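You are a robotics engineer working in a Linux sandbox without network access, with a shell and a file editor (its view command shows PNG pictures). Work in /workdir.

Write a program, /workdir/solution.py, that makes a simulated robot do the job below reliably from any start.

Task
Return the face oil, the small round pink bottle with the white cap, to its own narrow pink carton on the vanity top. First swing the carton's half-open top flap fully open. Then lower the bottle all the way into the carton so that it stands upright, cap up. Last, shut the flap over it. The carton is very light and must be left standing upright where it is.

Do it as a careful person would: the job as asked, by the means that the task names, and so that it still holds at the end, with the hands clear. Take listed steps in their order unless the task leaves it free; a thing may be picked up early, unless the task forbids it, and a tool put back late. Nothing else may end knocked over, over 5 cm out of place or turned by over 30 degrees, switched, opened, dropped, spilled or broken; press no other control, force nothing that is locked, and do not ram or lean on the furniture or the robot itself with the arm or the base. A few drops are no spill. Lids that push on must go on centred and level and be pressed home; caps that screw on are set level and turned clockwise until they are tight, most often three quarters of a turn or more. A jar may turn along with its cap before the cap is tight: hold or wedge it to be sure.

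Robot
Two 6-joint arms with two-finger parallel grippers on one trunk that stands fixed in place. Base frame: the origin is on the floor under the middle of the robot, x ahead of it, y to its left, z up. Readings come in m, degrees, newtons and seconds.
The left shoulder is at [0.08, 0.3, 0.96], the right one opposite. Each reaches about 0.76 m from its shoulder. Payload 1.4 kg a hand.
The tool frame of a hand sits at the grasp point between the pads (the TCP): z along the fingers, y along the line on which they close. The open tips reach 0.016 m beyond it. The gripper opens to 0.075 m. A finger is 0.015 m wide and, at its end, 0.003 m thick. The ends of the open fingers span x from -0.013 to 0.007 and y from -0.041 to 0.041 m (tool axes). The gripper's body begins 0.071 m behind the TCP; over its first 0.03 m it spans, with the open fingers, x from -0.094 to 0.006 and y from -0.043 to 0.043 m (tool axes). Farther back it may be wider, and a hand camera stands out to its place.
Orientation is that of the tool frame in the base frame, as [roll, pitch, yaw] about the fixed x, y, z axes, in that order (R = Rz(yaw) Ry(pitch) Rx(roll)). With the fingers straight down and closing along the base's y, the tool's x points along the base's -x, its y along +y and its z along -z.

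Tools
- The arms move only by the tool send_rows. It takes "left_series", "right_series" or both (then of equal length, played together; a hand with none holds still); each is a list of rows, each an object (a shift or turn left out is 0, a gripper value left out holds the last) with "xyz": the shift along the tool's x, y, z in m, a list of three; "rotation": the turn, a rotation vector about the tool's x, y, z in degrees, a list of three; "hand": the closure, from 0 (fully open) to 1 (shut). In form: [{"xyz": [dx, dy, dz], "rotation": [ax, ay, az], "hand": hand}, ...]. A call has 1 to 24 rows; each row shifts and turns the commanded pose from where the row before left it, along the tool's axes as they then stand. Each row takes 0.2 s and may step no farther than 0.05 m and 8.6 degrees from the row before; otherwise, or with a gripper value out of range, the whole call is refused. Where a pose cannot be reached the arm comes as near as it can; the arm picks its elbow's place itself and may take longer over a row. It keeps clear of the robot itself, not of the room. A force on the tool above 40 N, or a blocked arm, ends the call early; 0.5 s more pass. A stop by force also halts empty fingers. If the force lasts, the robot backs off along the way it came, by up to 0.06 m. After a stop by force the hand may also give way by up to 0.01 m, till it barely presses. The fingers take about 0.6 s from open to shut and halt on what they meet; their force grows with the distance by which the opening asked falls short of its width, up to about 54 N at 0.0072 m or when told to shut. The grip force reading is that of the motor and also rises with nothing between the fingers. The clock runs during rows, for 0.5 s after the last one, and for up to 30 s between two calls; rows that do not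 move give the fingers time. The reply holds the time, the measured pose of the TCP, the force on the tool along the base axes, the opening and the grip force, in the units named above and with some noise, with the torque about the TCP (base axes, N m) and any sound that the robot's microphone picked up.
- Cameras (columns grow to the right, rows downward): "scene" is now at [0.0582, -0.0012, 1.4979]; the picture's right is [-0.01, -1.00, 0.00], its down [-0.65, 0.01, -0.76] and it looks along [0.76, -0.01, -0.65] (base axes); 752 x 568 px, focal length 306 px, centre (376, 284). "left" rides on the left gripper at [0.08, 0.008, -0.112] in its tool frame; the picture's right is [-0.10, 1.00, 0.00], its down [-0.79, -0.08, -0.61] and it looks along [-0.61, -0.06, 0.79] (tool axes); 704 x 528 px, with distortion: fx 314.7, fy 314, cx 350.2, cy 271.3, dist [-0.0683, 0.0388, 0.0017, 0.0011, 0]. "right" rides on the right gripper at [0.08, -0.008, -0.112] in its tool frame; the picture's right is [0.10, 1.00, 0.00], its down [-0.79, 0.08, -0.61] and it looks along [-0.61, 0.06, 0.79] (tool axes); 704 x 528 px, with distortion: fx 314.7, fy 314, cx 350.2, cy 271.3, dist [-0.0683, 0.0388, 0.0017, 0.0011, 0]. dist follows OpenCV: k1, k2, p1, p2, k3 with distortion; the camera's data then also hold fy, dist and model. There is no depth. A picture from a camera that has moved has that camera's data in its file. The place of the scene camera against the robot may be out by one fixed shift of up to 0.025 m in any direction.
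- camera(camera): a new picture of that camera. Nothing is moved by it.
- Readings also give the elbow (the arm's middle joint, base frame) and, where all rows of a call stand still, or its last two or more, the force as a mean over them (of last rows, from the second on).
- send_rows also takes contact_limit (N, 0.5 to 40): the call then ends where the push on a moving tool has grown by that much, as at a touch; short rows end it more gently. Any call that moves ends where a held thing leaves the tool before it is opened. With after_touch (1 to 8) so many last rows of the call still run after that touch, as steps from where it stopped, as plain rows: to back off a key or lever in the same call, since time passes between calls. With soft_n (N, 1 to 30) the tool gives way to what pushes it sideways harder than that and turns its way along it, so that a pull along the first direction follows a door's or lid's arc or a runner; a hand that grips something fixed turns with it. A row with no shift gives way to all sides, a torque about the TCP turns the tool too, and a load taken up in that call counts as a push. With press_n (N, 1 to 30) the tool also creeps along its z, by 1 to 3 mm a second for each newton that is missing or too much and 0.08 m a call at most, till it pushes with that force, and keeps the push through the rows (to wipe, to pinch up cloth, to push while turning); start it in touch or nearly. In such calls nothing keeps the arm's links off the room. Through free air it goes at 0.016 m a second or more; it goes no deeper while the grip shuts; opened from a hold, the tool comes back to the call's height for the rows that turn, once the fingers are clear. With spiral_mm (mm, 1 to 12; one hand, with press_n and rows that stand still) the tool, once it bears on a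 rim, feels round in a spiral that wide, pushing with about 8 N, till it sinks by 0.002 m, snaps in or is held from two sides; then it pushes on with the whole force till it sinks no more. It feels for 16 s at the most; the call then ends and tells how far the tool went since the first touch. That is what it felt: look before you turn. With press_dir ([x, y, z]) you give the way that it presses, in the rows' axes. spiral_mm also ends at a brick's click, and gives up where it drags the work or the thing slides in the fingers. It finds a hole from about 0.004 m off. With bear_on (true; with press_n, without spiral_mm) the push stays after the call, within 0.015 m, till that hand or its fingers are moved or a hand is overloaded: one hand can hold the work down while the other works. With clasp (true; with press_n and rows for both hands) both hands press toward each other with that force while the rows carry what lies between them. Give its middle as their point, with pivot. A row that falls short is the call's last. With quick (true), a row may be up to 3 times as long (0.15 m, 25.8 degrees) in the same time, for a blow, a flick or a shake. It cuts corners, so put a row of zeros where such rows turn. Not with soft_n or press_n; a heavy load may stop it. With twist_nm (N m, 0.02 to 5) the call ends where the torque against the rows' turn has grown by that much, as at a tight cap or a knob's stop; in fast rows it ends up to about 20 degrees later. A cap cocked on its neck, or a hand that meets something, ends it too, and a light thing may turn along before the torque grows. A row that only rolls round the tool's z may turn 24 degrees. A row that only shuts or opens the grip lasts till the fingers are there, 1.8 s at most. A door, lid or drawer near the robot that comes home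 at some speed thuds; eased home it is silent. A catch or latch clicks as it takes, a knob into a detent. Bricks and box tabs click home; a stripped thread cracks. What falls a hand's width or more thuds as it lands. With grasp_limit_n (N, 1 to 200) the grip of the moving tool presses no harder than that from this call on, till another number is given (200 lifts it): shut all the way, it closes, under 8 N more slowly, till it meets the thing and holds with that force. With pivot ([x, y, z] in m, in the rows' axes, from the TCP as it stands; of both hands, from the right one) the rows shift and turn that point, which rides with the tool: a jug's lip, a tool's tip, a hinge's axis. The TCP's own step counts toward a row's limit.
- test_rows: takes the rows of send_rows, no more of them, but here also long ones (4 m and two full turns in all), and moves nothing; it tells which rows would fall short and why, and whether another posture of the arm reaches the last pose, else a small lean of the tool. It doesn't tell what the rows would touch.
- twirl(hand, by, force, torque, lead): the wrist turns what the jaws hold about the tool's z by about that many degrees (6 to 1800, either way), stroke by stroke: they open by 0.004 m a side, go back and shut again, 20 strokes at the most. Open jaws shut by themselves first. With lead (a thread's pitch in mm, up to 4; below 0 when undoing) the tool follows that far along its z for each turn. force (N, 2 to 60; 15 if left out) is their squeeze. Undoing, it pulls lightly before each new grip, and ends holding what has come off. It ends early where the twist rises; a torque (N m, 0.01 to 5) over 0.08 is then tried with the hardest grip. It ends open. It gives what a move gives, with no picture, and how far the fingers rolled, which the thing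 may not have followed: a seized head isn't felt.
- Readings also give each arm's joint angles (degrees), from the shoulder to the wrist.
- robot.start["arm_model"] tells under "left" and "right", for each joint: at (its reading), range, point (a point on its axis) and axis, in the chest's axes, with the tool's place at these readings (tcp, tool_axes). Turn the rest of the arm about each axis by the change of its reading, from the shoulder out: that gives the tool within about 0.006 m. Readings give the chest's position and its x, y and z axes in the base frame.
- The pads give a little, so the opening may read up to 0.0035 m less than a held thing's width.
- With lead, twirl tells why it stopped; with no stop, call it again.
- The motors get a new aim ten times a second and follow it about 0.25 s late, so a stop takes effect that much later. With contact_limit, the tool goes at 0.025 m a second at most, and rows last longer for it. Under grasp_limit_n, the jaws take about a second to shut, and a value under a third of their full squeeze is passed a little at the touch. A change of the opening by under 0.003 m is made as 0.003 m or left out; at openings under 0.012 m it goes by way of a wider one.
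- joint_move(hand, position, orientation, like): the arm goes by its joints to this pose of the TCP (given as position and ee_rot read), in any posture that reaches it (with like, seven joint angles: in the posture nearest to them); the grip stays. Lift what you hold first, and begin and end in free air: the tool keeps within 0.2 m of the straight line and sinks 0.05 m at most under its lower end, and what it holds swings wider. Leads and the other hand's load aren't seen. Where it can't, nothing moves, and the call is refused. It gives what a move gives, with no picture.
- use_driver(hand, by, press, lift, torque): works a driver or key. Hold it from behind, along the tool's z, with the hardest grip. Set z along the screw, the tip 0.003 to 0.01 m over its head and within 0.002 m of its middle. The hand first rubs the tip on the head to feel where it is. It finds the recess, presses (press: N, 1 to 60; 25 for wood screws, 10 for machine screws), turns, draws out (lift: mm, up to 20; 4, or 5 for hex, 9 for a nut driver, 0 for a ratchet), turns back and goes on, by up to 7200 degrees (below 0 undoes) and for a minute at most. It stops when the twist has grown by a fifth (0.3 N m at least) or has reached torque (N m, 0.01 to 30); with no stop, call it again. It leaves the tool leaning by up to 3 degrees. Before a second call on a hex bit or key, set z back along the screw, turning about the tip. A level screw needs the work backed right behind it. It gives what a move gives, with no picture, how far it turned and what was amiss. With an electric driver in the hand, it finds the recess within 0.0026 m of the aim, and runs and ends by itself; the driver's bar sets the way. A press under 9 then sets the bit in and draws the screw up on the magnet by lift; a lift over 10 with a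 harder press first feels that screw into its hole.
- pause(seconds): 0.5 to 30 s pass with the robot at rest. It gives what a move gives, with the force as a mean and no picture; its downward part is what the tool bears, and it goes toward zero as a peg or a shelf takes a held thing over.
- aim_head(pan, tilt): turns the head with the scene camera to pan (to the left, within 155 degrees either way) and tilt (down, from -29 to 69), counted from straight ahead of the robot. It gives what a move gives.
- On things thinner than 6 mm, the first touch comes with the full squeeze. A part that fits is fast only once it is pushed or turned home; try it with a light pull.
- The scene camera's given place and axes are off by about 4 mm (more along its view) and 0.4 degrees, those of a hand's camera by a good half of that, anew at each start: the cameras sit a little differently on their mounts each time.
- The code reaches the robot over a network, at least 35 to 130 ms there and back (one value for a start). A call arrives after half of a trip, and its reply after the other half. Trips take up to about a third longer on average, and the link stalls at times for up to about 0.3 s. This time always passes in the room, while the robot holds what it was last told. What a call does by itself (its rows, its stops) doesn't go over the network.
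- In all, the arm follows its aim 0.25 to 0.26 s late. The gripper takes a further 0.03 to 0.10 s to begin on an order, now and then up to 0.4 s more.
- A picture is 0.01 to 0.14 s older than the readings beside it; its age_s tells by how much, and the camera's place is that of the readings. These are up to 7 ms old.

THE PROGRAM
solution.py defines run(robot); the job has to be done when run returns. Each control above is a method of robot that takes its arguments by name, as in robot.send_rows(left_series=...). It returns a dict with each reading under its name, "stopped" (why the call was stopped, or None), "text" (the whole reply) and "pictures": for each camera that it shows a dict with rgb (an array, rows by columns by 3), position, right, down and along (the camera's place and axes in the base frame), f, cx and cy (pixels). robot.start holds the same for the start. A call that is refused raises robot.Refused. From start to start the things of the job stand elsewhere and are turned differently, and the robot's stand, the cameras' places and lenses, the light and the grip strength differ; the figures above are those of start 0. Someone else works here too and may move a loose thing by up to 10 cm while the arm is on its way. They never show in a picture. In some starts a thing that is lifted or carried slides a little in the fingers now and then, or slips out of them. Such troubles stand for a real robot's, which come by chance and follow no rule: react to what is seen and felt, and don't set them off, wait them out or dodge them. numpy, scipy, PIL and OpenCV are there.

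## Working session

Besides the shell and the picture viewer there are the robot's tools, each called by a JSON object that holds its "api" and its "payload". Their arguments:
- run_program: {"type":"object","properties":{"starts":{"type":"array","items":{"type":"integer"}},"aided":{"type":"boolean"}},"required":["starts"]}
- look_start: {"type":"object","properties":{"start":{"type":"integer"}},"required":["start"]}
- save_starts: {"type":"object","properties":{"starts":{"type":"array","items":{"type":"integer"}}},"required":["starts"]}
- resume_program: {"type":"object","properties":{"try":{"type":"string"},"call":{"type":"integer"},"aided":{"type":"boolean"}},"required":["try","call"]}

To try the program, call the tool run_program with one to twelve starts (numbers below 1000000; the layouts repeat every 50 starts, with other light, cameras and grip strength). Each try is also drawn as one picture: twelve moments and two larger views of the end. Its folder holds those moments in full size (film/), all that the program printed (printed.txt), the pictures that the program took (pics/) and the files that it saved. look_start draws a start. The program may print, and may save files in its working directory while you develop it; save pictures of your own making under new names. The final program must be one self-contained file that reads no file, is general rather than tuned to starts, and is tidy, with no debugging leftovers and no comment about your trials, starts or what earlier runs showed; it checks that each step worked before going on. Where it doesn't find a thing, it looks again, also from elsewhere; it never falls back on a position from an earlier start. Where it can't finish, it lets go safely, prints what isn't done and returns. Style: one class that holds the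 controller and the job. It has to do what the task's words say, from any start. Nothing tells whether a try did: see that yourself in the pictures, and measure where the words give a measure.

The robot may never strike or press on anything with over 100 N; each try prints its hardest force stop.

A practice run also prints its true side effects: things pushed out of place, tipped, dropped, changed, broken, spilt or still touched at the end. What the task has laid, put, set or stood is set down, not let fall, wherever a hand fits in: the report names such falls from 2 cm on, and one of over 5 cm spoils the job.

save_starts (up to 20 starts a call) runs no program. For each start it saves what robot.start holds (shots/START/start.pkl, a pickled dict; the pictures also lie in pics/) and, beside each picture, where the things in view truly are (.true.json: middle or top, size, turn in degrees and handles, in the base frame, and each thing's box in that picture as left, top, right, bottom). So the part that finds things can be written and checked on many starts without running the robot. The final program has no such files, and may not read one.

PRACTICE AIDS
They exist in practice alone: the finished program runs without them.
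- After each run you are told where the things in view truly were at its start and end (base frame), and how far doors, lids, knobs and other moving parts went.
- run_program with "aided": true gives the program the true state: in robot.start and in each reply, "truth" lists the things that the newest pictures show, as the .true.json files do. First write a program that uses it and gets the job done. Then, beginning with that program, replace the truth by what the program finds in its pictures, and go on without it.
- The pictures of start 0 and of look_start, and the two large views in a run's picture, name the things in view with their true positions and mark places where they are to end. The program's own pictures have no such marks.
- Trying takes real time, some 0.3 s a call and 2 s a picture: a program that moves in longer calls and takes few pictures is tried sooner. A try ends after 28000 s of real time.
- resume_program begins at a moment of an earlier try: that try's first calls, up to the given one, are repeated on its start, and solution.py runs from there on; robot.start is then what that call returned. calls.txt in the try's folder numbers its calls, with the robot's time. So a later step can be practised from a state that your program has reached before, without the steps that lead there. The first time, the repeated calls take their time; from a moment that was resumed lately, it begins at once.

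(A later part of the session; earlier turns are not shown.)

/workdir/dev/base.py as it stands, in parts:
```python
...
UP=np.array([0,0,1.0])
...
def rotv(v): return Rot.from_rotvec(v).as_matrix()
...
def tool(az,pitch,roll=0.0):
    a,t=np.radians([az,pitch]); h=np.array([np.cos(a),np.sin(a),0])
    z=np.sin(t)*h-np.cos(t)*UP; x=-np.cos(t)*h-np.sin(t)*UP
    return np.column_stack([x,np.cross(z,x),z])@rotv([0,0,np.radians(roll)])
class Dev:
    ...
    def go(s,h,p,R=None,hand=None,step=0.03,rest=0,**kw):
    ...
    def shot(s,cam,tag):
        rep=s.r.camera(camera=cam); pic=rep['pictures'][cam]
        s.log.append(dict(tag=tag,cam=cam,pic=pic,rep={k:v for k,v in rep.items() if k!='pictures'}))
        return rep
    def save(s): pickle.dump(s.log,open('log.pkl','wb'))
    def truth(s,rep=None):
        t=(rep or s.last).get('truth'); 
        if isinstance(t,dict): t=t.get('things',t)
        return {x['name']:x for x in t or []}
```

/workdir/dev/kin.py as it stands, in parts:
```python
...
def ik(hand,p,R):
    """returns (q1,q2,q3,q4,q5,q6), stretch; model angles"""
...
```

View /workdir/m.png

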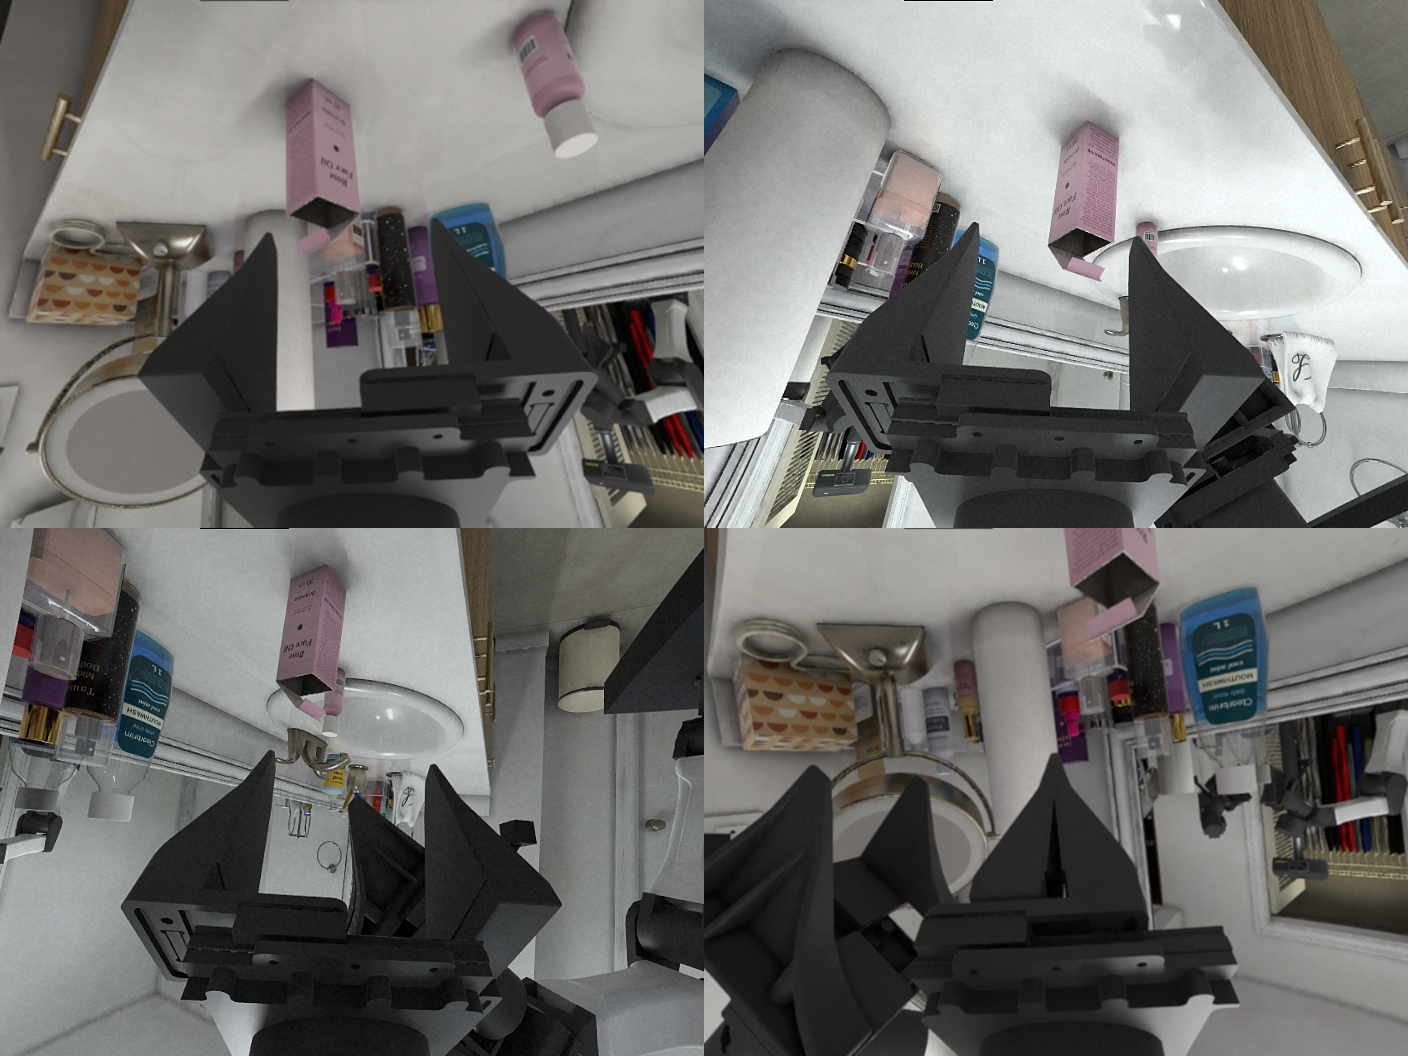

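```bash
cd /workdir/dev && cat > e2.py <<'E'
def run(robot):
    d=Dev(robot)
    d.go('left',[0.31,0.3,1.08],tool(-10,20))
    d.go('right',[0.31,-0.3,1.08],tool(10,20))
    d.go('left',[0.53,0.0,1.07],tool(-32,58))
    for v in ([0,0,2],[0,0,-2],[1.1,1.7,0],[-1.1,-1.7,0],[1.7,-1.1,0],[-1.7,1.1,0]):
        print(v)
        for k in range(7): d.go('left',d.cmd['left'][0]+np.array(v)/1e3)
    d.go('left',[0.45,0.08,1.12],tool(-20,60))
    d.go('right',[0.40,-0.10,1.16],tool(70,50))
    d.shot('right','r2')
    d.go('left',[0.45,0.08,1.12],tool(-20,60,90),hand=1)
    d.shot('right','r3')
    d.go('left',[0.45,0.08,1.12],tool(-20,60,-90),hand=1)
    d.shot('right','r4')
    d.go('left',[0.45,0.08,1.12],tool(-20,60,0),hand=1)
    d.shot('right','r5')
    d.save()
E
cat base.py e2.py > ../solution.py
```

```text
(no output)
```

{"api": "run_program", "payload": {"starts": [0]}}

```text
start 0: the program ran to its end; ended at 59 s after 55 calls; force stops 0; side effects: none; picture: runs/006_start0/film.png
truly, at the start (base frame, m): face oil box flap middle [0.521, -0.036, 1.009], turned to 45.0 degrees (shut 0.0, open 160.0); face oil bottle middle [0.581, 0.128, 0.922], turned 168.0 degrees; oil box top [0.517, -0.036, 0.882], turned -85.0 degrees; mirror cord middle [0.441, -0.467, 0.887]; mirror light knob middle [0.509, -0.365, 0.918], turned to 0.0 degrees (shut 0.0, open 90.0); makeup mirror middle [0.538, -0.408, 1.03], turned -146.0 degrees; right vanity drawer middle [0.572, -0.383, 0.752], slid to 0.0 (shut 0.0, open 0.36); tissue box middle [0.466, -0.58, 0.936], turned -90.0 degrees; face oil cap middle [0.581, 0.128, 0.971], turned 168.0 degrees; face oil box middle [0.517, -0.036, 0.936], turned -85.0 degrees; mirror plug middle [0.592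, -0.501, 0.888], turned -108.0 degrees; paper towel roll middle [0.635, -0.25, 1.021], turned 110.0 degrees; rose mist bottle middle [0.664, -0.392, 0.933], turned -125.0 degrees; cat toy pack middle [0.556, -0.588, 0.964], turned -98.0 degrees; rose mist cap middle [0.664, -0.392, 0.992], turned -125.0 degrees; makeup mirror head middle [0.538, -0.408, 1.173], turned to 37.0 degrees (shut -20.0, open 200.0)
truly, at the end (base frame, m): face oil box flap middle [0.521, -0.036, 1.009], turned to 45.0 degrees (shut 0.0, open 160.0); face oil bottle middle [0.581, 0.128, 0.922], turned 168.0 degrees; oil box top [0.517, -0.036, 0.882], turned -85.0 degrees; face oil cap middle [0.581, 0.128, 0.971], turned 168.0 degrees; face oil box middle [0.517, -0.036, 0.936], turned -85.0 degrees; paper towel roll middle [0.635, -0.25, 1.021], turned 110.0 degrees; makeup mirror head middle [0.538, -0.408, 1.173], turned to 37.0 degrees (shut -20.0, open 200.0); black body mist cap middle [0.743, -0.11, 1.062], turned -102.0 degrees; mirror light knob middle [0.509, -0.365, 0.918], turned to 0.0 degrees (shut 0.0, open 90.0); pink lotion bottle middle [0.688, -0.164, 0.937], turned -96.0 degrees; black body mist bottle middle [0.743, -0.11, 0.968], turned -102.0 degrees; mouthwash cap middle [0.828, -0.031, 1.128], turned -104.0 degrees; makeup mirror middle [0.538, -0.408, 1.03], turned -146.0 degrees; mouthwash bottle middle [0.828, -0.031, 1.009], turned -104.0 degrees; rose mist cap middle [0.664, -0.392, 0.992], turned -125.0 degrees; brow gel bottle middle [0.772, -0.165, 0.927], turned -90.0 degrees
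truly, parts that move: face oil box flap turns from 0 (shut) to 160 (open) degrees: 45 at the start, 45 to 45 on the way, 45 at the end; mirror light knob turns from 0 (shut) to 90 (open) degrees: 0 at the start, 0 to 0 on the way, 0 at the end; right vanity drawer slides from 0 (shut) to 360 (open) mm: 0 at the start, 0 to 0 on the way, 0 at the end; makeup mirror head turns from -20 (shut) to 200 (open) degrees: 37 at the start, 37 to 37 on the way, 37 at the end; eye wash box flap turns from 0 (shut) to 160 (open) degrees: -0 at the start, -0 to -0 on the way, -0 at the end; pink lotion spray button slides from 0 (shut) to 5 (open) mm: -0 at the start, -0 to -0 on the way, -0 at the end
mm [-0.4  2.2  0.3] rot [ 0.4 -0.  -0.1] F [-4.2, 3.7, -2.8] open 0.075 0.1 None []
left cmd [ 0.53 -0.    1.07] err mm [-0.8  1.6  0.7] rot [ 0.4 -0.  -0.1] F [0.1, -0.1, 0.5] open 0.075 0.1 None []
[1.7, -1.1, 0]
left cmd [ 0.5317 -0.0011  1.07  ] err mm [-1.6  2.1  1.4] rot [ 0.3 -0.2 -0.1] F [-4.0, 2.7, -2.0] open 0.075 0.0 None []
left cmd [ 0.5334 -0.0022  1.07  ] err mm [-2.4  2.4  0.7] rot [ 0.3 -0.1 -0.1] F [-3.9, 3.2, -1.4] open 0.075 0.2 None []
left cmd [ 0.5351 -0.0033  1.07  ] err mm [-1.9  2.3  1.5] rot [ 0.2 -0.3 -0.1] F [-4.1, 4.4, -2.5] open 0.075 0.1 None []
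left cmd [ 0.5368 -0.0044  1.07  ] err mm [-1.3  1.7  2.6] rot [ 0.1 -0.5 -0.1] F [-3.7, 3.6, -2.4] open 0.075 0.0 None []
left cmd [ 0.5385 -0.0055  1.07  ] err mm [-1.   1.8  3. ] rot [-0.1 -0.7 -0.1] F [-4.7, 3.4, -3.0] open 0.075 0.2 None []
left cmd [ 0.5402 -0.0066  1.07  ] err mm [-0.7  1.6  4.6] rot [-0.1 -0.8 -0.1] F [-4.5, 4.3, -3.4] open 0.075 0.1 None []
left cmd [ 0.5419 -0.0077  1.07  ] err mm [-0.2  2.   4.5] rot [-0.1 -0.8 -0.1] F [-6.4, 4.1, -3.3] open 0.075 0.0 None []
[-1.7, 1.1, 0]
left cmd [ 0.5402 -0.0066  1.07  ] err mm [1.2 0.8 4.5] rot [-0.1 -0.8 -0.1] F [4.7, -3.0, 3.0] open 0.075 0.1 None []
left cmd [ 0.5385 -0.0055  1.07  ] err mm [2.3 0.  2.1] rot [ 0.1 -0.5 -0.1] F [3.1, -1.3, 2.9] open 0.075 0.1 None []
left cmd [ 0.5368 -0.0044  1.07  ] err mm [ 2.4  0.1 -4.6] rot [ 0.5  0.3 -0.1] F [4.9, -3.2, 1.8] open 0.075 0.1 None []
left cmd [ 0.5351 -0.0033  1.07  ] err mm [ 1.8  0.3 -6.8] rot [ 0.8  0.6 -0.1] F [5.9, -3.2, 3.0] open 0.075 0.2 None []
left cmd [ 0.5334 -0.0022  1.07  ] err mm [ 1.6  0.5 -6.9] rot [ 0.8  0.6 -0.1] F [5.5, -3.4, 2.4] open 0.075 0.1 None []
left cmd [ 0.5317 -0.0011  1.07  ] err mm [ 1.5  0.1 -7.2] rot [ 0.8  0.7 -0.1] F [4.5, -3.9, 2.5] open 0.075 0.0 None []
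left cmd [ 0.53 -0.    1.07] err mm [ 1.   0.7 -6.5] rot [ 0.8  0.7 -0.1] F [5.9, -3.2, 3.1] open 0.075 0.1 None []
left cmd [0.45 0.08 1.12] err mm [ 3.6 -1.5  2.2] rot [-0.2 -0.5 -0.3] F [2.7, -1.3, 0.7] open 0.075 0.1 None []
right cmd [ 0.4  -0.1   1.16] err mm [-0.2 -3.1 -0.1] rot [-0.1 -0.2 -0.7] F [-0.6, 0.0, -0.6] open 0.075 0.0 None []
left cmd [0.45 0.08 1.12] err mm [ 1.4 -0.3 -3.4] rot [0.1 0.7 0.2] F [-0.4, 1.2, -1.5] open 0.0 35.9 None []
left cmd [0.45 0.08 1.12] err mm [ 0.7 -1.3 -2.9] rot [ 0.5  0.5 -0.3] F [0.3, -1.7, -0.3] open 0.0 36.4 None []
left cmd [0.45 0.08 1.12] err mm [-0.1  0.9  0. ] rot [-0.7 -0.2 -0. ] F [-3.2, 1.6, -3.9] open 0.0 36.7 None []
```

```bash
cd /workdir/runs/006_start0; sed -n 3,36p printed.txt | cut -c1-95; cd pics; python3 -c "
import cv2,numpy as np,glob
a=[cv2.imread(f) for f in sorted(glob.glob('0[5-9]*right.png'))]
cv2.imwrite('/workdir/m.png',np.vstack([np.hstack(a[:2]),np.hstack(a[2:])]))"
```

```text
left cmd [0.53 0.   1.07] err mm [-2.4  3.8  0.3] rot [0.  0.3 0.3] F [-7.6, 5.2, -4.8] open 0.
[0, 0, 2]
left cmd [0.53  0.    1.072] err mm [-0.7  1.9  2.6] rot [-0.3 -0.1  0.3] F [-5.3, 3.1, -2.7] o
left cmd [0.53  0.    1.074] err mm [-0.5  1.6  3. ] rot [-0.4 -0.3  0.3] F [-4.2, 3.6, -2.6] o
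left cmd [0.53  0.    1.076] err mm [-0.7  1.9  1.6] rot [-0.4 -0.2  0.3] F [-4.1, 3.0, -3.0] o
left cmd [0.53  0.    1.078] err mm [-1.   2.1  0.9] rot [-0.4 -0.2  0.3] F [-3.2, 3.5, -2.7] o
left cmd [0.53 0.   1.08] err mm [-0.7  1.8  2.4] rot [-0.5 -0.4  0.3] F [-4.2, 3.1, -3.4] open
left cmd [0.53  0.    1.082] err mm [-0.3  1.4  3.4] rot [-0.5 -0.5  0.3] F [-0.1, 0.7, -1.6] o
left cmd [0.53  0.    1.084] err mm [-0.7  1.7  3.1] rot [-0.5 -0.4  0.3] F [-4.5, 3.2, -3.8] o
[0, 0, -2]
left cmd [0.53  0.    1.082] err mm [-0.8  1.7  5.2] rot [-0.5 -0.4  0.3] F [-0.7, 0.2, -0.1] o
left cmd [0.53 0.   1.08] err mm [-0.6  1.7  6.9] rot [-0.5 -0.4  0.3] F [-1.2, 1.3, 0.9] open 
left cmd [0.53  0.    1.078] err mm [-0.8  1.9  6.8] rot [-0.4 -0.2  0.3] F [3.5, -2.3, 4.3] op
left cmd [0.53  0.    1.076] err mm [-1.   1.8  4.4] rot [-0.2 -0.1  0.2] F [1.9, -1.0, 1.2] op
left cmd [0.53  0.    1.074] err mm [-0.7  1.8  3.9] rot [-0.2 -0.   0.2] F [1.2, -0.8, 2.0] op
left cmd [0.53  0.    1.072] err mm [-0.7  1.2  3.7] rot [-0.2 -0.   0.2] F [0.8, 0.1, 1.5] ope
left cmd [0.53 0.   1.07] err mm [-0.5  1.9  2. ] rot [-0.1  0.2  0.2] F [0.6, 0.0, 2.1] open 0
[1.1, 1.7, 0]
left cmd [0.5311 0.0017 1.07  ] err mm [-1.5  0.7  0.8] rot [0.  0.2 0.2] F [2.1, -1.3, 2.1] op
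left cmd [0.5322 0.0034 1.07  ] err mm [-1.9 -0.1  0.4] rot [0.1 0.2 0.3] F [1.0, -0.6, 1.4] op
left cmd [0.5333 0.0051 1.07  ] err mm [-2.6 -0.7  0.6] rot [0.2 0.1 0.3] F [0.5, -0.5, 1.5] op
left cmd [0.5344 0.0068 1.07  ] err mm [-2.5 -1.   0.5] rot [0.2 0.1 0.4] F [-0.9, -1.3, 1.2] o
left cmd [0.5355 0.0085 1.07  ] err mm [-2.3 -0.4  0.5] rot [0.2 0.1 0.4] F [-0.4, -0.7, 0.0] o
left cmd [0.5366 0.0102 1.07  ] err mm [-2.2 -0.5  0.8] rot [0.2 0.1 0.4] F [4.1, -1.9, 2.3] op
left cmd [0.5377 0.0119 1.07  ] err mm [-2.4 -0.7  0.6] rot [0.2 0.1 0.4] F [3.4, -3.3, 3.1] op
[-1.1, -1.7, 0]
left cmd [0.5366 0.0102 1.07  ] err mm [-1.6  0.5  0.4] rot [0.2 0.1 0.4] F [-0.4, -0.5, 0.7] o
left cmd [0.5355 0.0085 1.07  ] err mm [-1.2  1.1  0.4] rot [0.2 0.1 0.2] F [-0.6, 1.2, 0.5] op
left cmd [0.5344 0.0068 1.07  ] err mm [-0.5  2.1  0.4] rot [0.2 0.1 0.2] F [-3.4, 2.7, -2.2] o
left cmd [0.5333 0.0051 1.07  ] err mm [-0.6  1.9  0.3] rot [0.2 0.1 0.1] F [-2.4, 2.6, -0.5] o
left cmd [0.5322 0.0034 1.07  ] err mm [-0.9  2.1  0.6] rot [ 0.3  0.  -0.1] F [1.3, 0.0, 0.3] 
left cmd [0.5311 0.0017 1.07  ] err mm [-0.4  2.2  0.3] rot [ 0.4 -0.  -0.1] F [-4.2, 3.7, -2.8
left cmd [ 0.53 -0.    1.07] err mm [-0.8  1.6  0.7] rot [ 0.4 -0.  -0.1] F [0.1, -0.1, 0.5] op
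[1.7, -1.1, 0]
```

View /workdir/m.png

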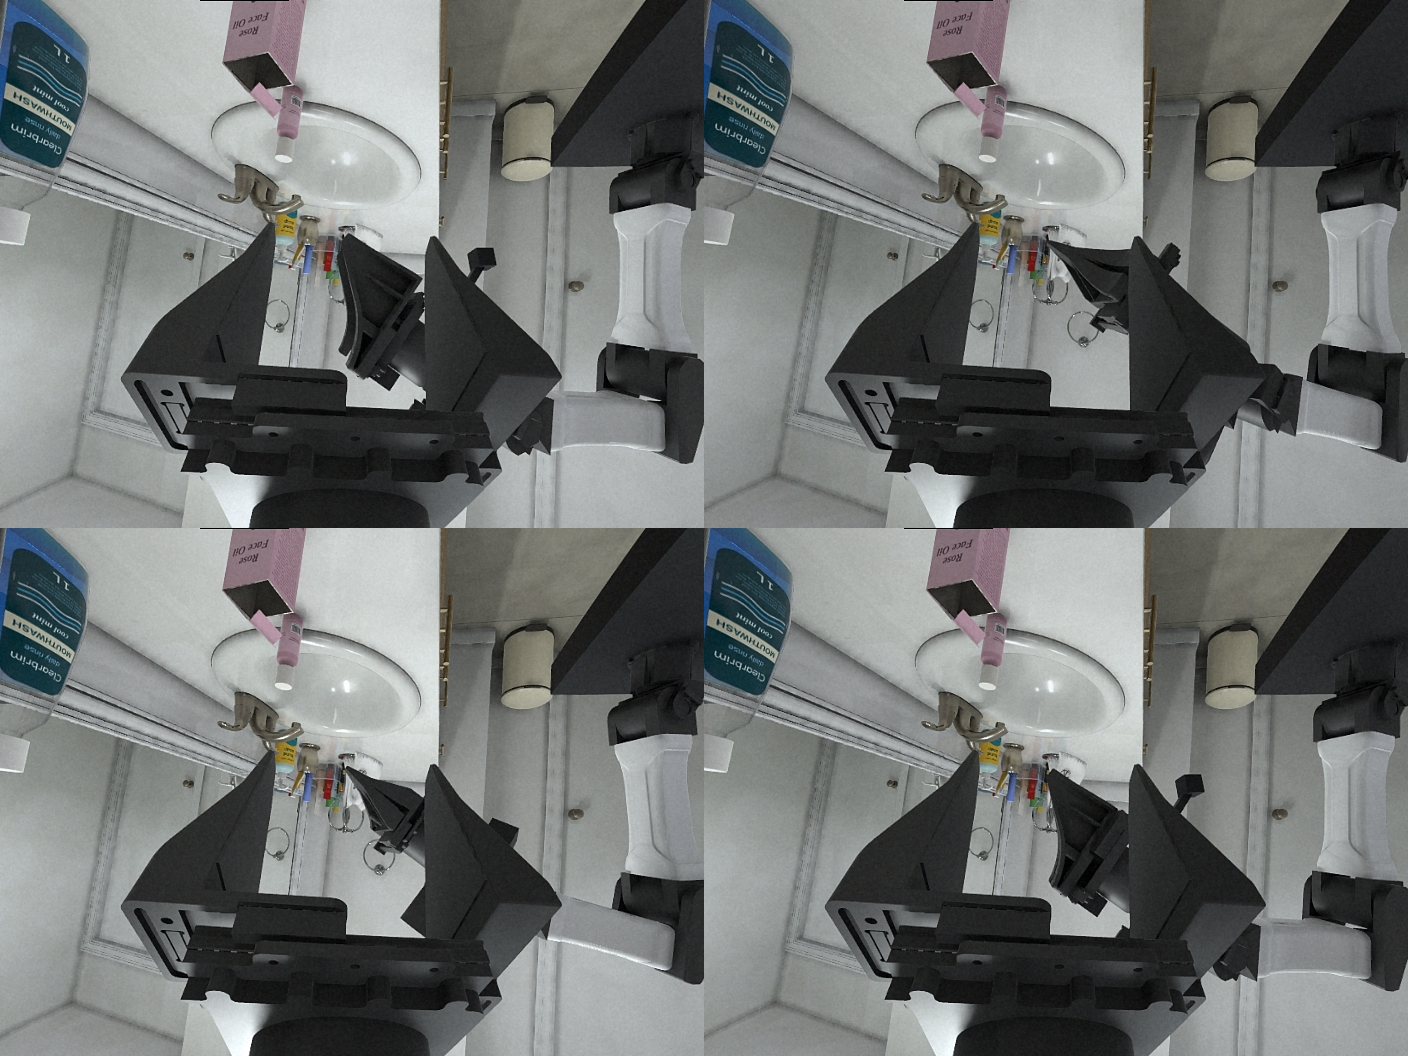

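```bash
cd /workdir/dev; cat > fing.py <<'E'
import pickle,cv2,numpy as np
from base import *
L=pickle.load(open('../runs/006_start0/log.pkl','rb'))
def proj(pic,P):
    v=np.atleast_2d(P)-pic['position']; C=np.stack([v@pic['right'],v@pic['down'],v@pic['along']],1)
    K=np.array([[pic['f'],0,pic['cx']],[0,pic.get('fy',pic['f']),pic['cy']],[0,0,1]])
    return cv2.projectPoints(C,np.zeros(3),np.zeros(3),K,np.array(pic.get('dist',np.zeros(5))))[0][:,0]
out=[]
for k,(plane,R) in zip((0,3,2),(('xz',tool(-20,60)),('xz',tool(-20,60)),('yz',tool(-20,60,-90)))):
    pic=L[k]['pic']; p=np.array([0.451,0.08,1.119])
    a,b=np.meshgrid(np.arange(-110,110,0.4)/1e3,np.arange(40,-170,-0.4)/1e3)
    off=(-0.04 if k==0 else 0)
    P=p+(a[...,None]*R[:,0 if plane=='xz' else 1]+b[...,None]*R[:,2])+off*R[:,1]
    uv=proj(pic,P.reshape(-1,3)).reshape(*a.shape,2).astype(np.float32)
    im=cv2.remap(pic['rgb'],uv[...,0],uv[...,1],cv2.INTER_CUBIC); im=(255*(im/255.)**0.6).astype(np.uint8)
    for g in range(0,550,25): im[:,g:g+1,0]=200 if g!=275 else 0
    for g in range(0,525,25): im[g:g+1,:,0]=200 if g!=100 else 0
    out.append(im)
cv2.imwrite('../m.png',np.hstack(out)[...,::-1])
E
python3 fing.py
```

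```text
(no output)
```

View /workdir/m.png

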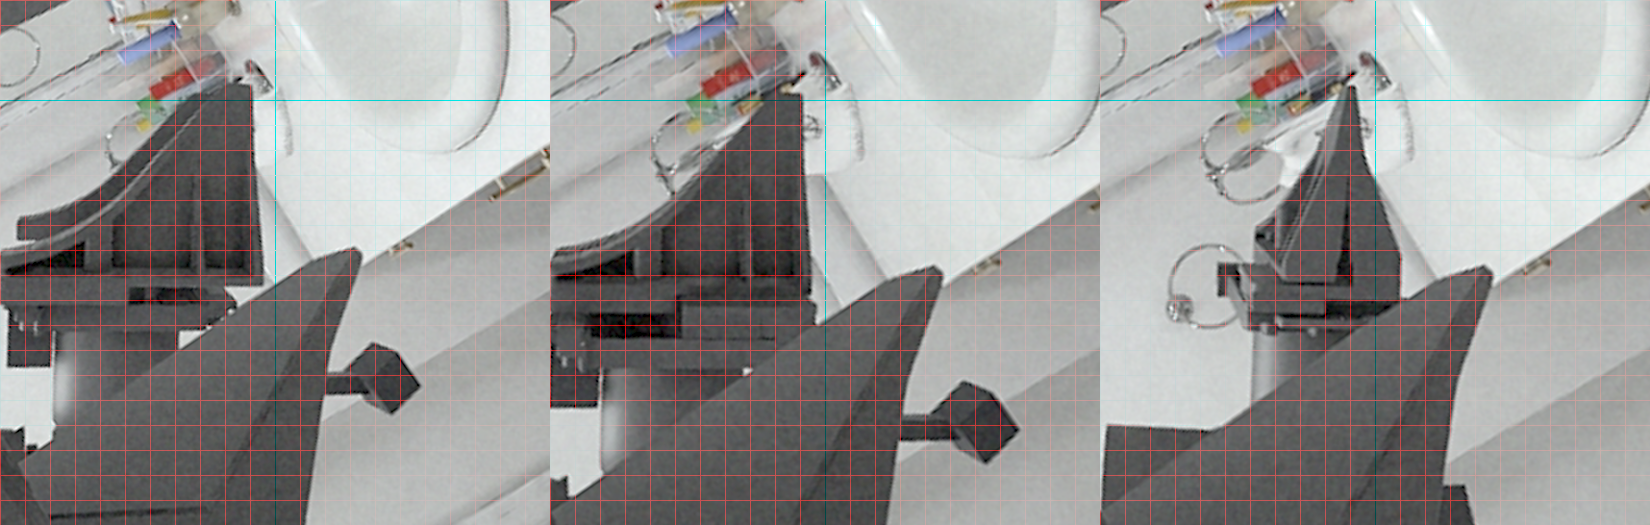

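```bash
cd /workdir/dev && sed -n '/^def ik/,/return np.degrees/p' kin.py > ik.py && cat > e3.py <<'E'
def run(robot):
    d=Dev(robot); T=d.truth()
    c=np.array(T['oil box']['top']); c[2]=0.88
    d.log.append(dict(tag='truth',T=T,model=robot.start['arm_model']))
    import io,contextlib
    rng=np.random.default_rng(int(c[0]*1e4))
    with contextlib.redirect_stdout(io.StringIO()):
      for h,sg in(('left',1),('right',-1)):
        d.go(h,[0.28,0.26*sg,1.08],tool(-10*sg,30))
      robot.aim_head(pan=0,tilt=50); d.shot('scene','s')
      for h,sg in(('left',1),('right',-1)):
        az0=np.degrees(np.arctan2(c[1]-0.3*sg,c[0]-0.06)); n=0
        while n<10:
            az=az0+rng.uniform(-35,35)*(1 if sg>0 else 0.5); th=rng.uniform(25,70); roll=rng.uniform(-30,30)*(n%3==2)
            R=tool(az,th,roll); hh=np.array([np.cos(np.radians(az)),np.sin(np.radians(az)),0])
            p=c-hh*rng.uniform(0.05,0.13)+UP*rng.uniform(0.135,0.2)+np.cross(UP,hh)*rng.uniform(-.02,.02)
            q,L=ik(h,p,R); cam=p+R@[0.08,0,-0.112]; v=R.T@(c-hh*0.03-cam)
            if L>0.5 or abs(q[3])>80 or cam[2]<1.02 or (v@[-.79,0,-.61])/(v@[-.61,0,.79])<-0.82: continue
            d.go(h,p,R); rep=d.last; d.shot(h,h+str(n)); d.log[-1]['state']={k:v for k,v in rep.items() if k!='pictures'}; d.log[-1]['cmd']=(p,R); n+=1
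        d.go(h,[0.28,0.26*sg,1.1],tool(-10*sg,30))
    d.save()
E
cat base.py ik.py e3.py > ../solution.py
```

```text
(no output)
```

{"api": "run_program", "payload": {"starts": [0,1,5,19], "aided": true}}

```text
start 0: the program ran to its end; ended at 43 s after 46 calls; force stops 0; side effects: none; picture: runs/007_start0/film.png
truly, at the start (base frame, m): face oil box flap middle [0.521, -0.036, 1.009], turned to 45.0 degrees (shut 0.0, open 160.0); face oil bottle middle [0.581, 0.128, 0.922], turned 168.0 degrees; oil box top [0.517, -0.036, 0.882], turned -85.0 degrees; mirror cord middle [0.441, -0.467, 0.887]; mirror light knob middle [0.509, -0.365, 0.918], turned to 0.0 degrees (shut 0.0, open 90.0); makeup mirror middle [0.538, -0.408, 1.03], turned -146.0 degrees; right vanity drawer middle [0.572, -0.383, 0.752], slid to 0.0 (shut 0.0, open 0.36); tissue box middle [0.466, -0.58, 0.936], turned -90.0 degrees; face oil cap middle [0.581, 0.128, 0.971], turned 168.0 degrees; face oil box middle [0.517, -0.036, 0.936], turned -85.0 degrees; mirror plug middle [0.592, -0.501, 0.888], turned -108.0 degrees; paper towel roll middle [0.635, -0.25, 1.021], turned 110.0 degrees; rose mist bottle middle [0.664, -0.392, 0.933], turned -125.0 degrees; cat toy pack middle [0.556, -0.588, 0.964], turned -98.0 degrees; rose mist cap middle [0.664, -0.392, 0.992], turned -125.0 degrees; makeup mirror head middle [0.538, -0.408, 1.173], turned to 37.0 degrees (shut -20.0, open 200.0)
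truly, at the end (base frame, m): face oil box flap middle [0.521, -0.036, 1.009], turned to 45.0 degrees (shut 0.0, open 160.0); face oil bottle middle [0.581, 0.128, 0.922], turned 168.0 degrees; oil box top [0.517, -0.036, 0.882], turned -85.0 degrees; makeup mirror head middle [0.538, -0.408, 1.173], turned to 37.0 degrees (shut -20.0, open 200.0); mirror light knob middle [0.509, -0.365, 0.918], turned to 0.0 degrees (shut 0.0, open 90.0); mirror cord middle [0.441, -0.467, 0.887]; makeup mirror middle [0.538, -0.408, 1.03], turned -146.0 degrees; face oil cap middle [0.581, 0.128, 0.971], turned 168.0 degrees; paper towel roll middle [0.635, -0.25, 1.021], turned 110.0 degrees; face oil box middle [0.517, -0.036, 0.936], turned -85.0 degrees; tissue box middle [0.466, -0.58, 0.936], turned -90.0 degrees; night light middle [0.379, -0.632, 1.218], turned 180.0 degrees; rose mist cap middle [0.664, -0.392, 0.992], turned -125.0 degrees; pink lotion spray button middle [0.688, -0.164, 1.006], slid to -0.0 (shut 0.0, open 0.005); pink lotion cap middle [0.688, -0.164, 0.998], turned -96.0 degrees; rose mist bottle middle [0.664, -0.392, 0.933], turned -125.0 degrees
truly, parts that move: face oil box flap turns from 0 (shut) to 160 (open) degrees: 45 at the start, 45 to 45 on the way, 45 at the end; mirror light knob turns from 0 (shut) to 90 (open) degrees: 0 at the start, 0 to 0 on the way, 0 at the end; right vanity drawer slides from 0 (shut) to 360 (open) mm: 0 at the start, 0 to 0 on the way, 0 at the end; makeup mirror head turns from -20 (shut) to 200 (open) degrees: 37 at the start, 37 to 37 on the way, 37 at the end; pink lotion spray button slides from 0 (shut) to 5 (open) mm: -0 at the start, -0 to -0 on the way, -0 at the end; black body mist spray button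 slides from 0 (shut) to 5 (open) mm: -0 at the start, -0 to -0 on the way, -0 at the end

start 1: the program ran to its end; ended at 42 s after 46 calls; force stops 0; side effects: none; picture: runs/007_start1/film.png
truly, at the start (base frame, m): face oil box flap middle [0.538, -0.066, 1.009], turned to 45.0 degrees (shut 0.0, open 160.0); face oil bottle middle [0.518, 0.158, 0.922], turned -48.0 degrees; oil box top [0.542, -0.066, 0.882], turned 90.0 degrees; mirror cord middle [0.441, -0.417, 0.887]; mirror light knob middle [0.509, -0.315, 0.918], turned to 0.0 degrees (shut 0.0, open 90.0); makeup mirror middle [0.538, -0.358, 1.03], turned -146.0 degrees; face oil cap middle [0.518, 0.158, 0.971], turned -48.0 degrees; tissue box middle [0.466, -0.53, 0.936], turned -90.0 degrees; right vanity drawer middle [0.572, -0.333, 0.752], slid to 0.0 (shut 0.0, open 0.36); mirror plug middle [0.592, -0.451, 0.888], turned -108.0 degrees; face oil box middle [0.542, -0.066, 0.936], turned 90.0 degrees; cat toy pack middle [0.556, -0.538, 0.964], turned -98.0 degrees; catnip tube middle [0.6, -0.503, 0.938], turned -120.0 degrees; rose mist bottle middle [0.664, -0.342, 0.933], turned -125.0 degrees; paper towel roll middle [0.635, -0.2, 1.021], turned 110.0 degrees; makeup mirror head middle [0.538, -0.358, 1.173], turned to 37.0 degrees (shut -20.0, open 200.0)
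truly, at the end (base frame, m): face oil box flap middle [0.538, -0.066, 1.009], turned to 45.0 degrees (shut 0.0, open 160.0); face oil bottle middle [0.518, 0.158, 0.922], turned -48.0 degrees; oil box top [0.542, -0.066, 0.882], turned 90.0 degrees; face oil cap middle [0.518, 0.158, 0.971], turned -48.0 degrees; makeup mirror head middle [0.538, -0.358, 1.173], turned to 37.0 degrees (shut -20.0, open 200.0); mirror light knob middle [0.509, -0.315, 0.918], turned to 0.0 degrees (shut 0.0, open 90.0); mirror cord middle [0.441, -0.417, 0.887]; makeup mirror middle [0.538, -0.358, 1.03], turned -146.0 degrees; face oil box middle [0.542, -0.066, 0.936], turned 90.0 degrees; tissue box middle [0.466, -0.53, 0.936], turned -90.0 degrees; paper towel roll middle [0.635, -0.2, 1.021], turned 110.0 degrees; rose mist cap middle [0.664, -0.342, 0.992], turned -125.0 degrees; catnip cap middle [0.6, -0.503, 0.994], turned -120.0 degrees; mirror plug middle [0.592, -0.451, 0.888], turned -108.0 degrees; rose mist bottle middle [0.664, -0.342, 0.933], turned -125.0 degrees; cat toy pack middle [0.556, -0.538, 0.964], turned -98.0 degrees
truly, parts that move: face oil box flap turns from 0 (shut) to 160 (open) degrees: 45 at the start, 45 to 45 on the way, 45 at the end; mirror light knob turns from 0 (shut) to 90 (open) degrees: 0 at the start, 0 to 0 on the way, 0 at the end; right vanity drawer slides from 0 (shut) to 360 (open) mm: 0 at the start, 0 to 0 on the way, 0 at the end; makeup mirror head turns from -20 (shut) to 200 (open) degrees: 37 at the start, 37 to 37 on the way, 37 at the end; pink lotion spray button slides from 0 (shut) to 5 (open) mm: -0 at the start, -0 to -0 on the way, -0 at the end; black body mist spray button slides from 0 (shut) to 5 (open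) mm: -0 at the start, -0 to -0 on the way, -0 at the end

start 5: the program ran to its end; ended at 50 s after 46 calls; force stops 0; side effects: none; picture: runs/007_start5/film.png
truly, at the start (base frame, m): face oil box flap middle [0.584, -0.018, 1.009], turned to 45.0 degrees (shut 0.0, open 160.0); face oil bottle middle [0.506, -0.014, 0.922], turned -100.0 degrees; oil box top [0.583, -0.014, 0.882], turned -158.0 degrees; mirror cord middle [0.491, -0.467, 0.887]; makeup mirror middle [0.588, -0.408, 1.03], turned -146.0 degrees; right vanity drawer middle [0.622, -0.383, 0.752], slid to 0.0 (shut 0.0, open 0.36); tissue box middle [0.516, -0.58, 0.936], turned -90.0 degrees; mirror plug middle [0.642, -0.501, 0.888], turned -108.0 degrees; face oil cap middle [0.506, -0.014, 0.971], turned -100.0 degrees; paper towel roll middle [0.685, -0.25, 1.021], turned 110.0 degrees; rose mist bottle middle [0.714, -0.392, 0.933], turned -125.0 degrees; face oil box middle [0.583, -0.014, 0.936], turned -158.0 degrees; rose mist cap middle [0.714, -0.392, 0.992], turned -125.0 degrees; cat toy pack middle [0.606, -0.588, 0.964], turned -98.0 degrees; catnip tube middle [0.65, -0.553, 0.938], turned -120.0 degrees; makeup mirror head middle [0.588, -0.408, 1.173], turned to 37.0 degrees (shut -20.0, open 200.0)
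truly, at the end (base frame, m): face oil box flap middle [0.584, -0.018, 1.009], turned to 45.0 degrees (shut 0.0, open 160.0); face oil bottle middle [0.506, -0.014, 0.922], turned -100.0 degrees; oil box top [0.583, -0.014, 0.882], turned -158.0 degrees; makeup mirror head middle [0.588, -0.408, 1.173], turned to 37.0 degrees (shut -20.0, open 200.0); mirror light knob middle [0.559, -0.365, 0.918], turned to 0.0 degrees (shut 0.0, open 90.0); face oil cap middle [0.506, -0.014, 0.971], turned -100.0 degrees; mirror cord middle [0.491, -0.467, 0.887]; makeup mirror middle [0.588, -0.408, 1.03], turned -146.0 degrees; paper towel roll middle [0.685, -0.25, 1.021], turned 110.0 degrees; face oil box middle [0.583, -0.014, 0.936], turned -158.0 degrees; tissue box middle [0.516, -0.58, 0.936], turned -90.0 degrees
truly, parts that move: face oil box flap turns from 0 (shut) to 160 (open) degrees: 45 at the start, 45 to 45 on the way, 45 at the end; right vanity drawer slides from 0 (shut) to 360 (open) mm: 0 at the start, 0 to 0 on the way, 0 at the end; makeup mirror head turns from -20 (shut) to 200 (open) degrees: 37 at the start, 37 to 37 on the way, 37 at the end; night light switch slides from 0 (shut) to 10 (open) mm: 0 at the start, 0 to 0 on the way, 0 at the end; mirror light knob turns from 0 (shut) to 90 (open) degrees: 0 at the start, 0 to 0 on the way, 0 at the end; pink lotion spray button slides from 0 (shut) to 5 (open) mm: -0 at the start, -0 to -0 on the way, -0 at the end; black body mist spray button slides from 0 (shut) to 5 (open) mm: -0 at the start, -0 to -0 on the way, -0 at the end

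start 19: the program ran to its end; ended at 45 s after 46 calls; force stops 0; side effects: none; picture: runs/007_start19/film.png
truly, at the start (base frame, m): face oil box flap middle [0.532, 0.057, 1.009], turned to 45.0 degrees (shut 0.0, open 160.0); face oil bottle middle [0.464, 0.136, 0.922], turned -83.0 degrees; oil box top [0.535, 0.055, 0.882], turned 50.0 degrees; mirror cord middle [0.441, -0.417, 0.887]; mirror light knob middle [0.509, -0.315, 0.918], turned to 0.0 degrees (shut 0.0, open 90.0); makeup mirror middle [0.538, -0.358, 1.03], turned -146.0 degrees; face oil cap middle [0.464, 0.136, 0.971], turned -84.0 degrees; tissue box middle [0.466, -0.53, 0.936], turned -90.0 degrees; right vanity drawer middle [0.572, -0.333, 0.752], slid to 0.0 (shut 0.0, open 0.36); mirror plug middle [0.592, -0.451, 0.888], turned -108.0 degrees; face oil box middle [0.535, 0.055, 0.936], turned 50.0 degrees; cat toy pack middle [0.556, -0.538, 0.964], turned -98.0 degrees; catnip tube middle [0.6, -0.503, 0.938], turned -120.0 degrees; rose mist bottle middle [0.664, -0.342, 0.933], turned -125.0 degrees; paper towel roll middle [0.635, -0.2, 1.021], turned 110.0 degrees; makeup mirror head middle [0.538, -0.358, 1.173], turned to 37.0 degrees (shut -20.0, open 200.0)
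truly, at the end (base frame, m): face oil box flap middle [0.532, 0.057, 1.009], turned to 45.0 degrees (shut 0.0, open 160.0); face oil bottle middle [0.464, 0.136, 0.922], turned -83.0 degrees; oil box top [0.535, 0.055, 0.882], turned 50.0 degrees; face oil cap middle [0.464, 0.136, 0.971], turned -84.0 degrees; mirror light knob middle [0.509, -0.315, 0.918], turned to 0.0 degrees (shut 0.0, open 90.0); makeup mirror head middle [0.538, -0.358, 1.173], turned to 37.0 degrees (shut -20.0, open 200.0); mirror cord middle [0.441, -0.417, 0.887]; makeup mirror middle [0.538, -0.358, 1.03], turned -146.0 degrees; tissue box middle [0.466, -0.53, 0.936], turned -90.0 degrees; paper towel roll middle [0.635, -0.2, 1.021], turned 110.0 degrees; face oil box middle [0.535, 0.055, 0.936], turned 50.0 degrees; rose mist cap middle [0.664, -0.342, 0.992], turned -125.0 degrees; catnip cap middle [0.6, -0.503, 0.994], turned -120.0 degrees; mirror plug middle [0.592, -0.451, 0.888], turned -108.0 degrees; rose mist bottle middle [0.664, -0.342, 0.933], turned -125.0 degrees; cat toy pack middle [0.556, -0.538, 0.964], turned -98.0 degrees
truly, parts that move: face oil box flap turns from 0 (shut) to 160 (open) degrees: 45 at the start, 45 to 45 on the way, 45 at the end; mirror light knob turns from 0 (shut) to 90 (open) degrees: 0 at the start, 0 to 0 on the way, 0 at the end; right vanity drawer slides from 0 (shut) to 360 (open) mm: 0 at the start, 0 to 0 on the way, 0 at the end; makeup mirror head turns from -20 (shut) to 200 (open) degrees: 37 at the start, 37 to 37 on the way, 37 at the end; night light switch slides from 0 (shut) to 10 (open) mm: 0 at the start, 0 to 0 on the way, 0 at the end; pink lotion spray button slides from 0 (shut) to 5 (open) mm: -0 at the start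, -0 to -0 on the way, -0 at the end; black body mist spray button slides from 0 (shut) to 5 (open) mm: -0 at the start, -0 to -0 on the way, -0 at the end
```

```bash
cd /workdir/dev; cat > viz.py <<'E'
import pickle,cv2,numpy as np
from base import *
def proj(pic,P):
    v=np.atleast_2d(P)-pic['position']; C=np.stack([v@pic['right'],v@pic['down'],v@pic['along']],1)
    K=np.array([[pic['f'],0,pic['cx']],[0,pic.get('fy',pic['f']),pic['cy']],[0,0,1]])
    return cv2.projectPoints(C,np.zeros(3),np.zeros(3),K,np.array(pic.get('dist',np.zeros(5))))[0][:,0]
def grid(t,n):
    t=list(t)
    while len(t)%n: t.append(np.zeros_like(t[0]))
    return np.vstack([np.hstack(t[i:i+n]) for i in range(0,len(t),n)])
if __name__=='__main__':
  tiles=[]
  for st in (0,1,5,19):
    L=pickle.load(open(f'../runs/007_start{st}/log.pkl','rb')); T=L[0]['T']
    c=np.array(T['oil box']['top']);c[2]=.88;R=rotv([0,0,np.radians(T['oil box']['yaw']+90)])
    for e in L[2::3]:
        pic=e['pic'];im=pic['rgb'].copy()
        P=np.array([[x,y,z] for x in(-.022,.022) for y in(-.019,.019) for z in(0,.111)])@R.T+c
        uv=proj(pic,P)
        for u in uv: cv2.circle(im,(int(u[0]),int(u[1])),1,(0,255,0),-1)
        m=uv.mean(0); im=cv2.getRectSubPix(im,(240,290),(m[0],m[1]+20))[::-1,::-1]
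        tiles.append(im)
  cv2.imwrite('../m.png',grid(tiles,7)[...,::-1])
E
python3 viz.py
```

```text
(no output)
```

View /workdir/m.png

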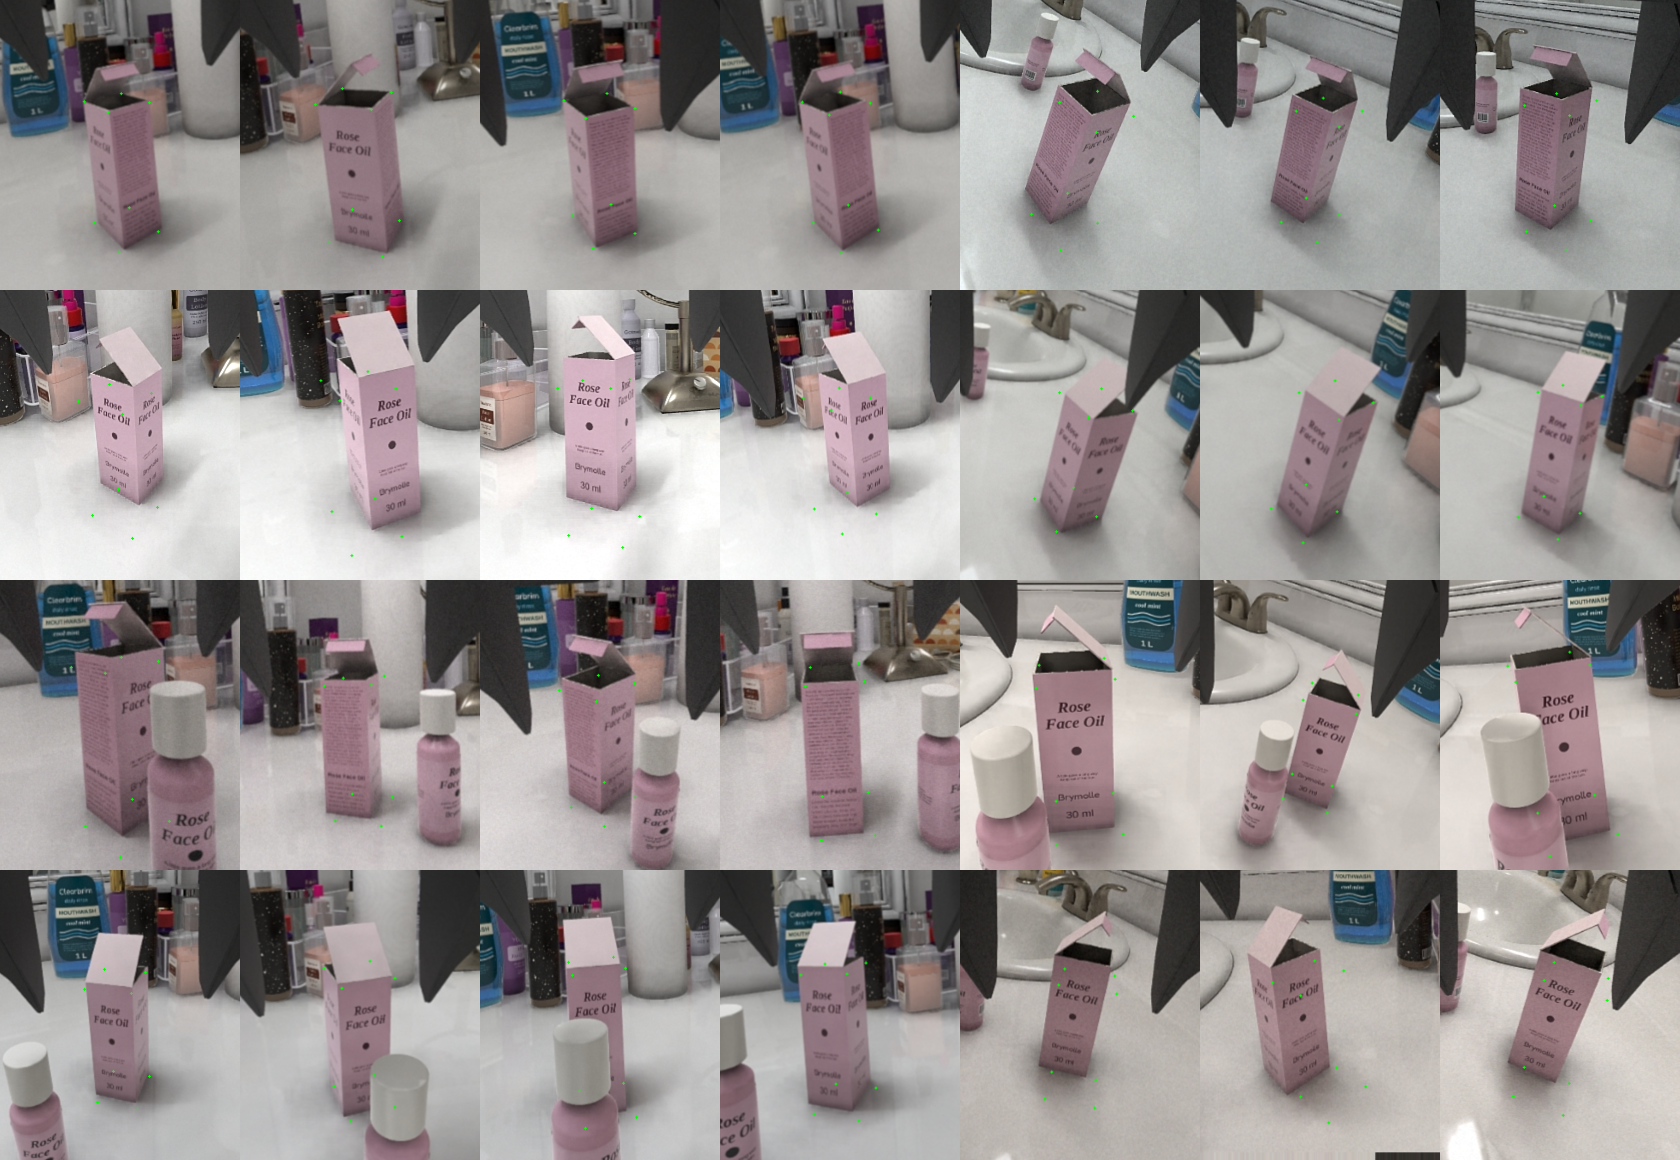

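```bash
cd /workdir/dev; cat > z.py <<'E'
import pickle,cv2,numpy as np
from viz import *
t=[]
for st,k,(u,v,w,h) in ((5,11,(0,0,0,0)),(5,17,(0,0,0,0)),(19,12,(0,0,0,0)),(5,2,(0,0,0,0))):
    L=pickle.load(open(f'../runs/007_start{st}/log.pkl','rb')); T=L[0]['T']
    c=np.array(T['oil box']['top']);c[2]=.985
    pic=L[k]['pic']; m=proj(pic,c)[0]
    im=cv2.getRectSubPix(pic['rgb'],(130,150),(m[0],m[1]+12))[::-1,::-1]
    t.append(cv2.resize(im,None,fx=3.5,fy=3.5,interpolation=cv2.INTER_CUBIC))
cv2.imwrite('../m.png',grid(t,4)[...,::-1])
E
python3 z.py; python3 -c "import mujoco" ; python3 -c "import numba"; python3 --version
```

```text
Python 3.13.15Traceback (most recent call last):
  File "<string>", line 1, in <module>
    import numba
ModuleNotFoundError: No module named 'numba'
```

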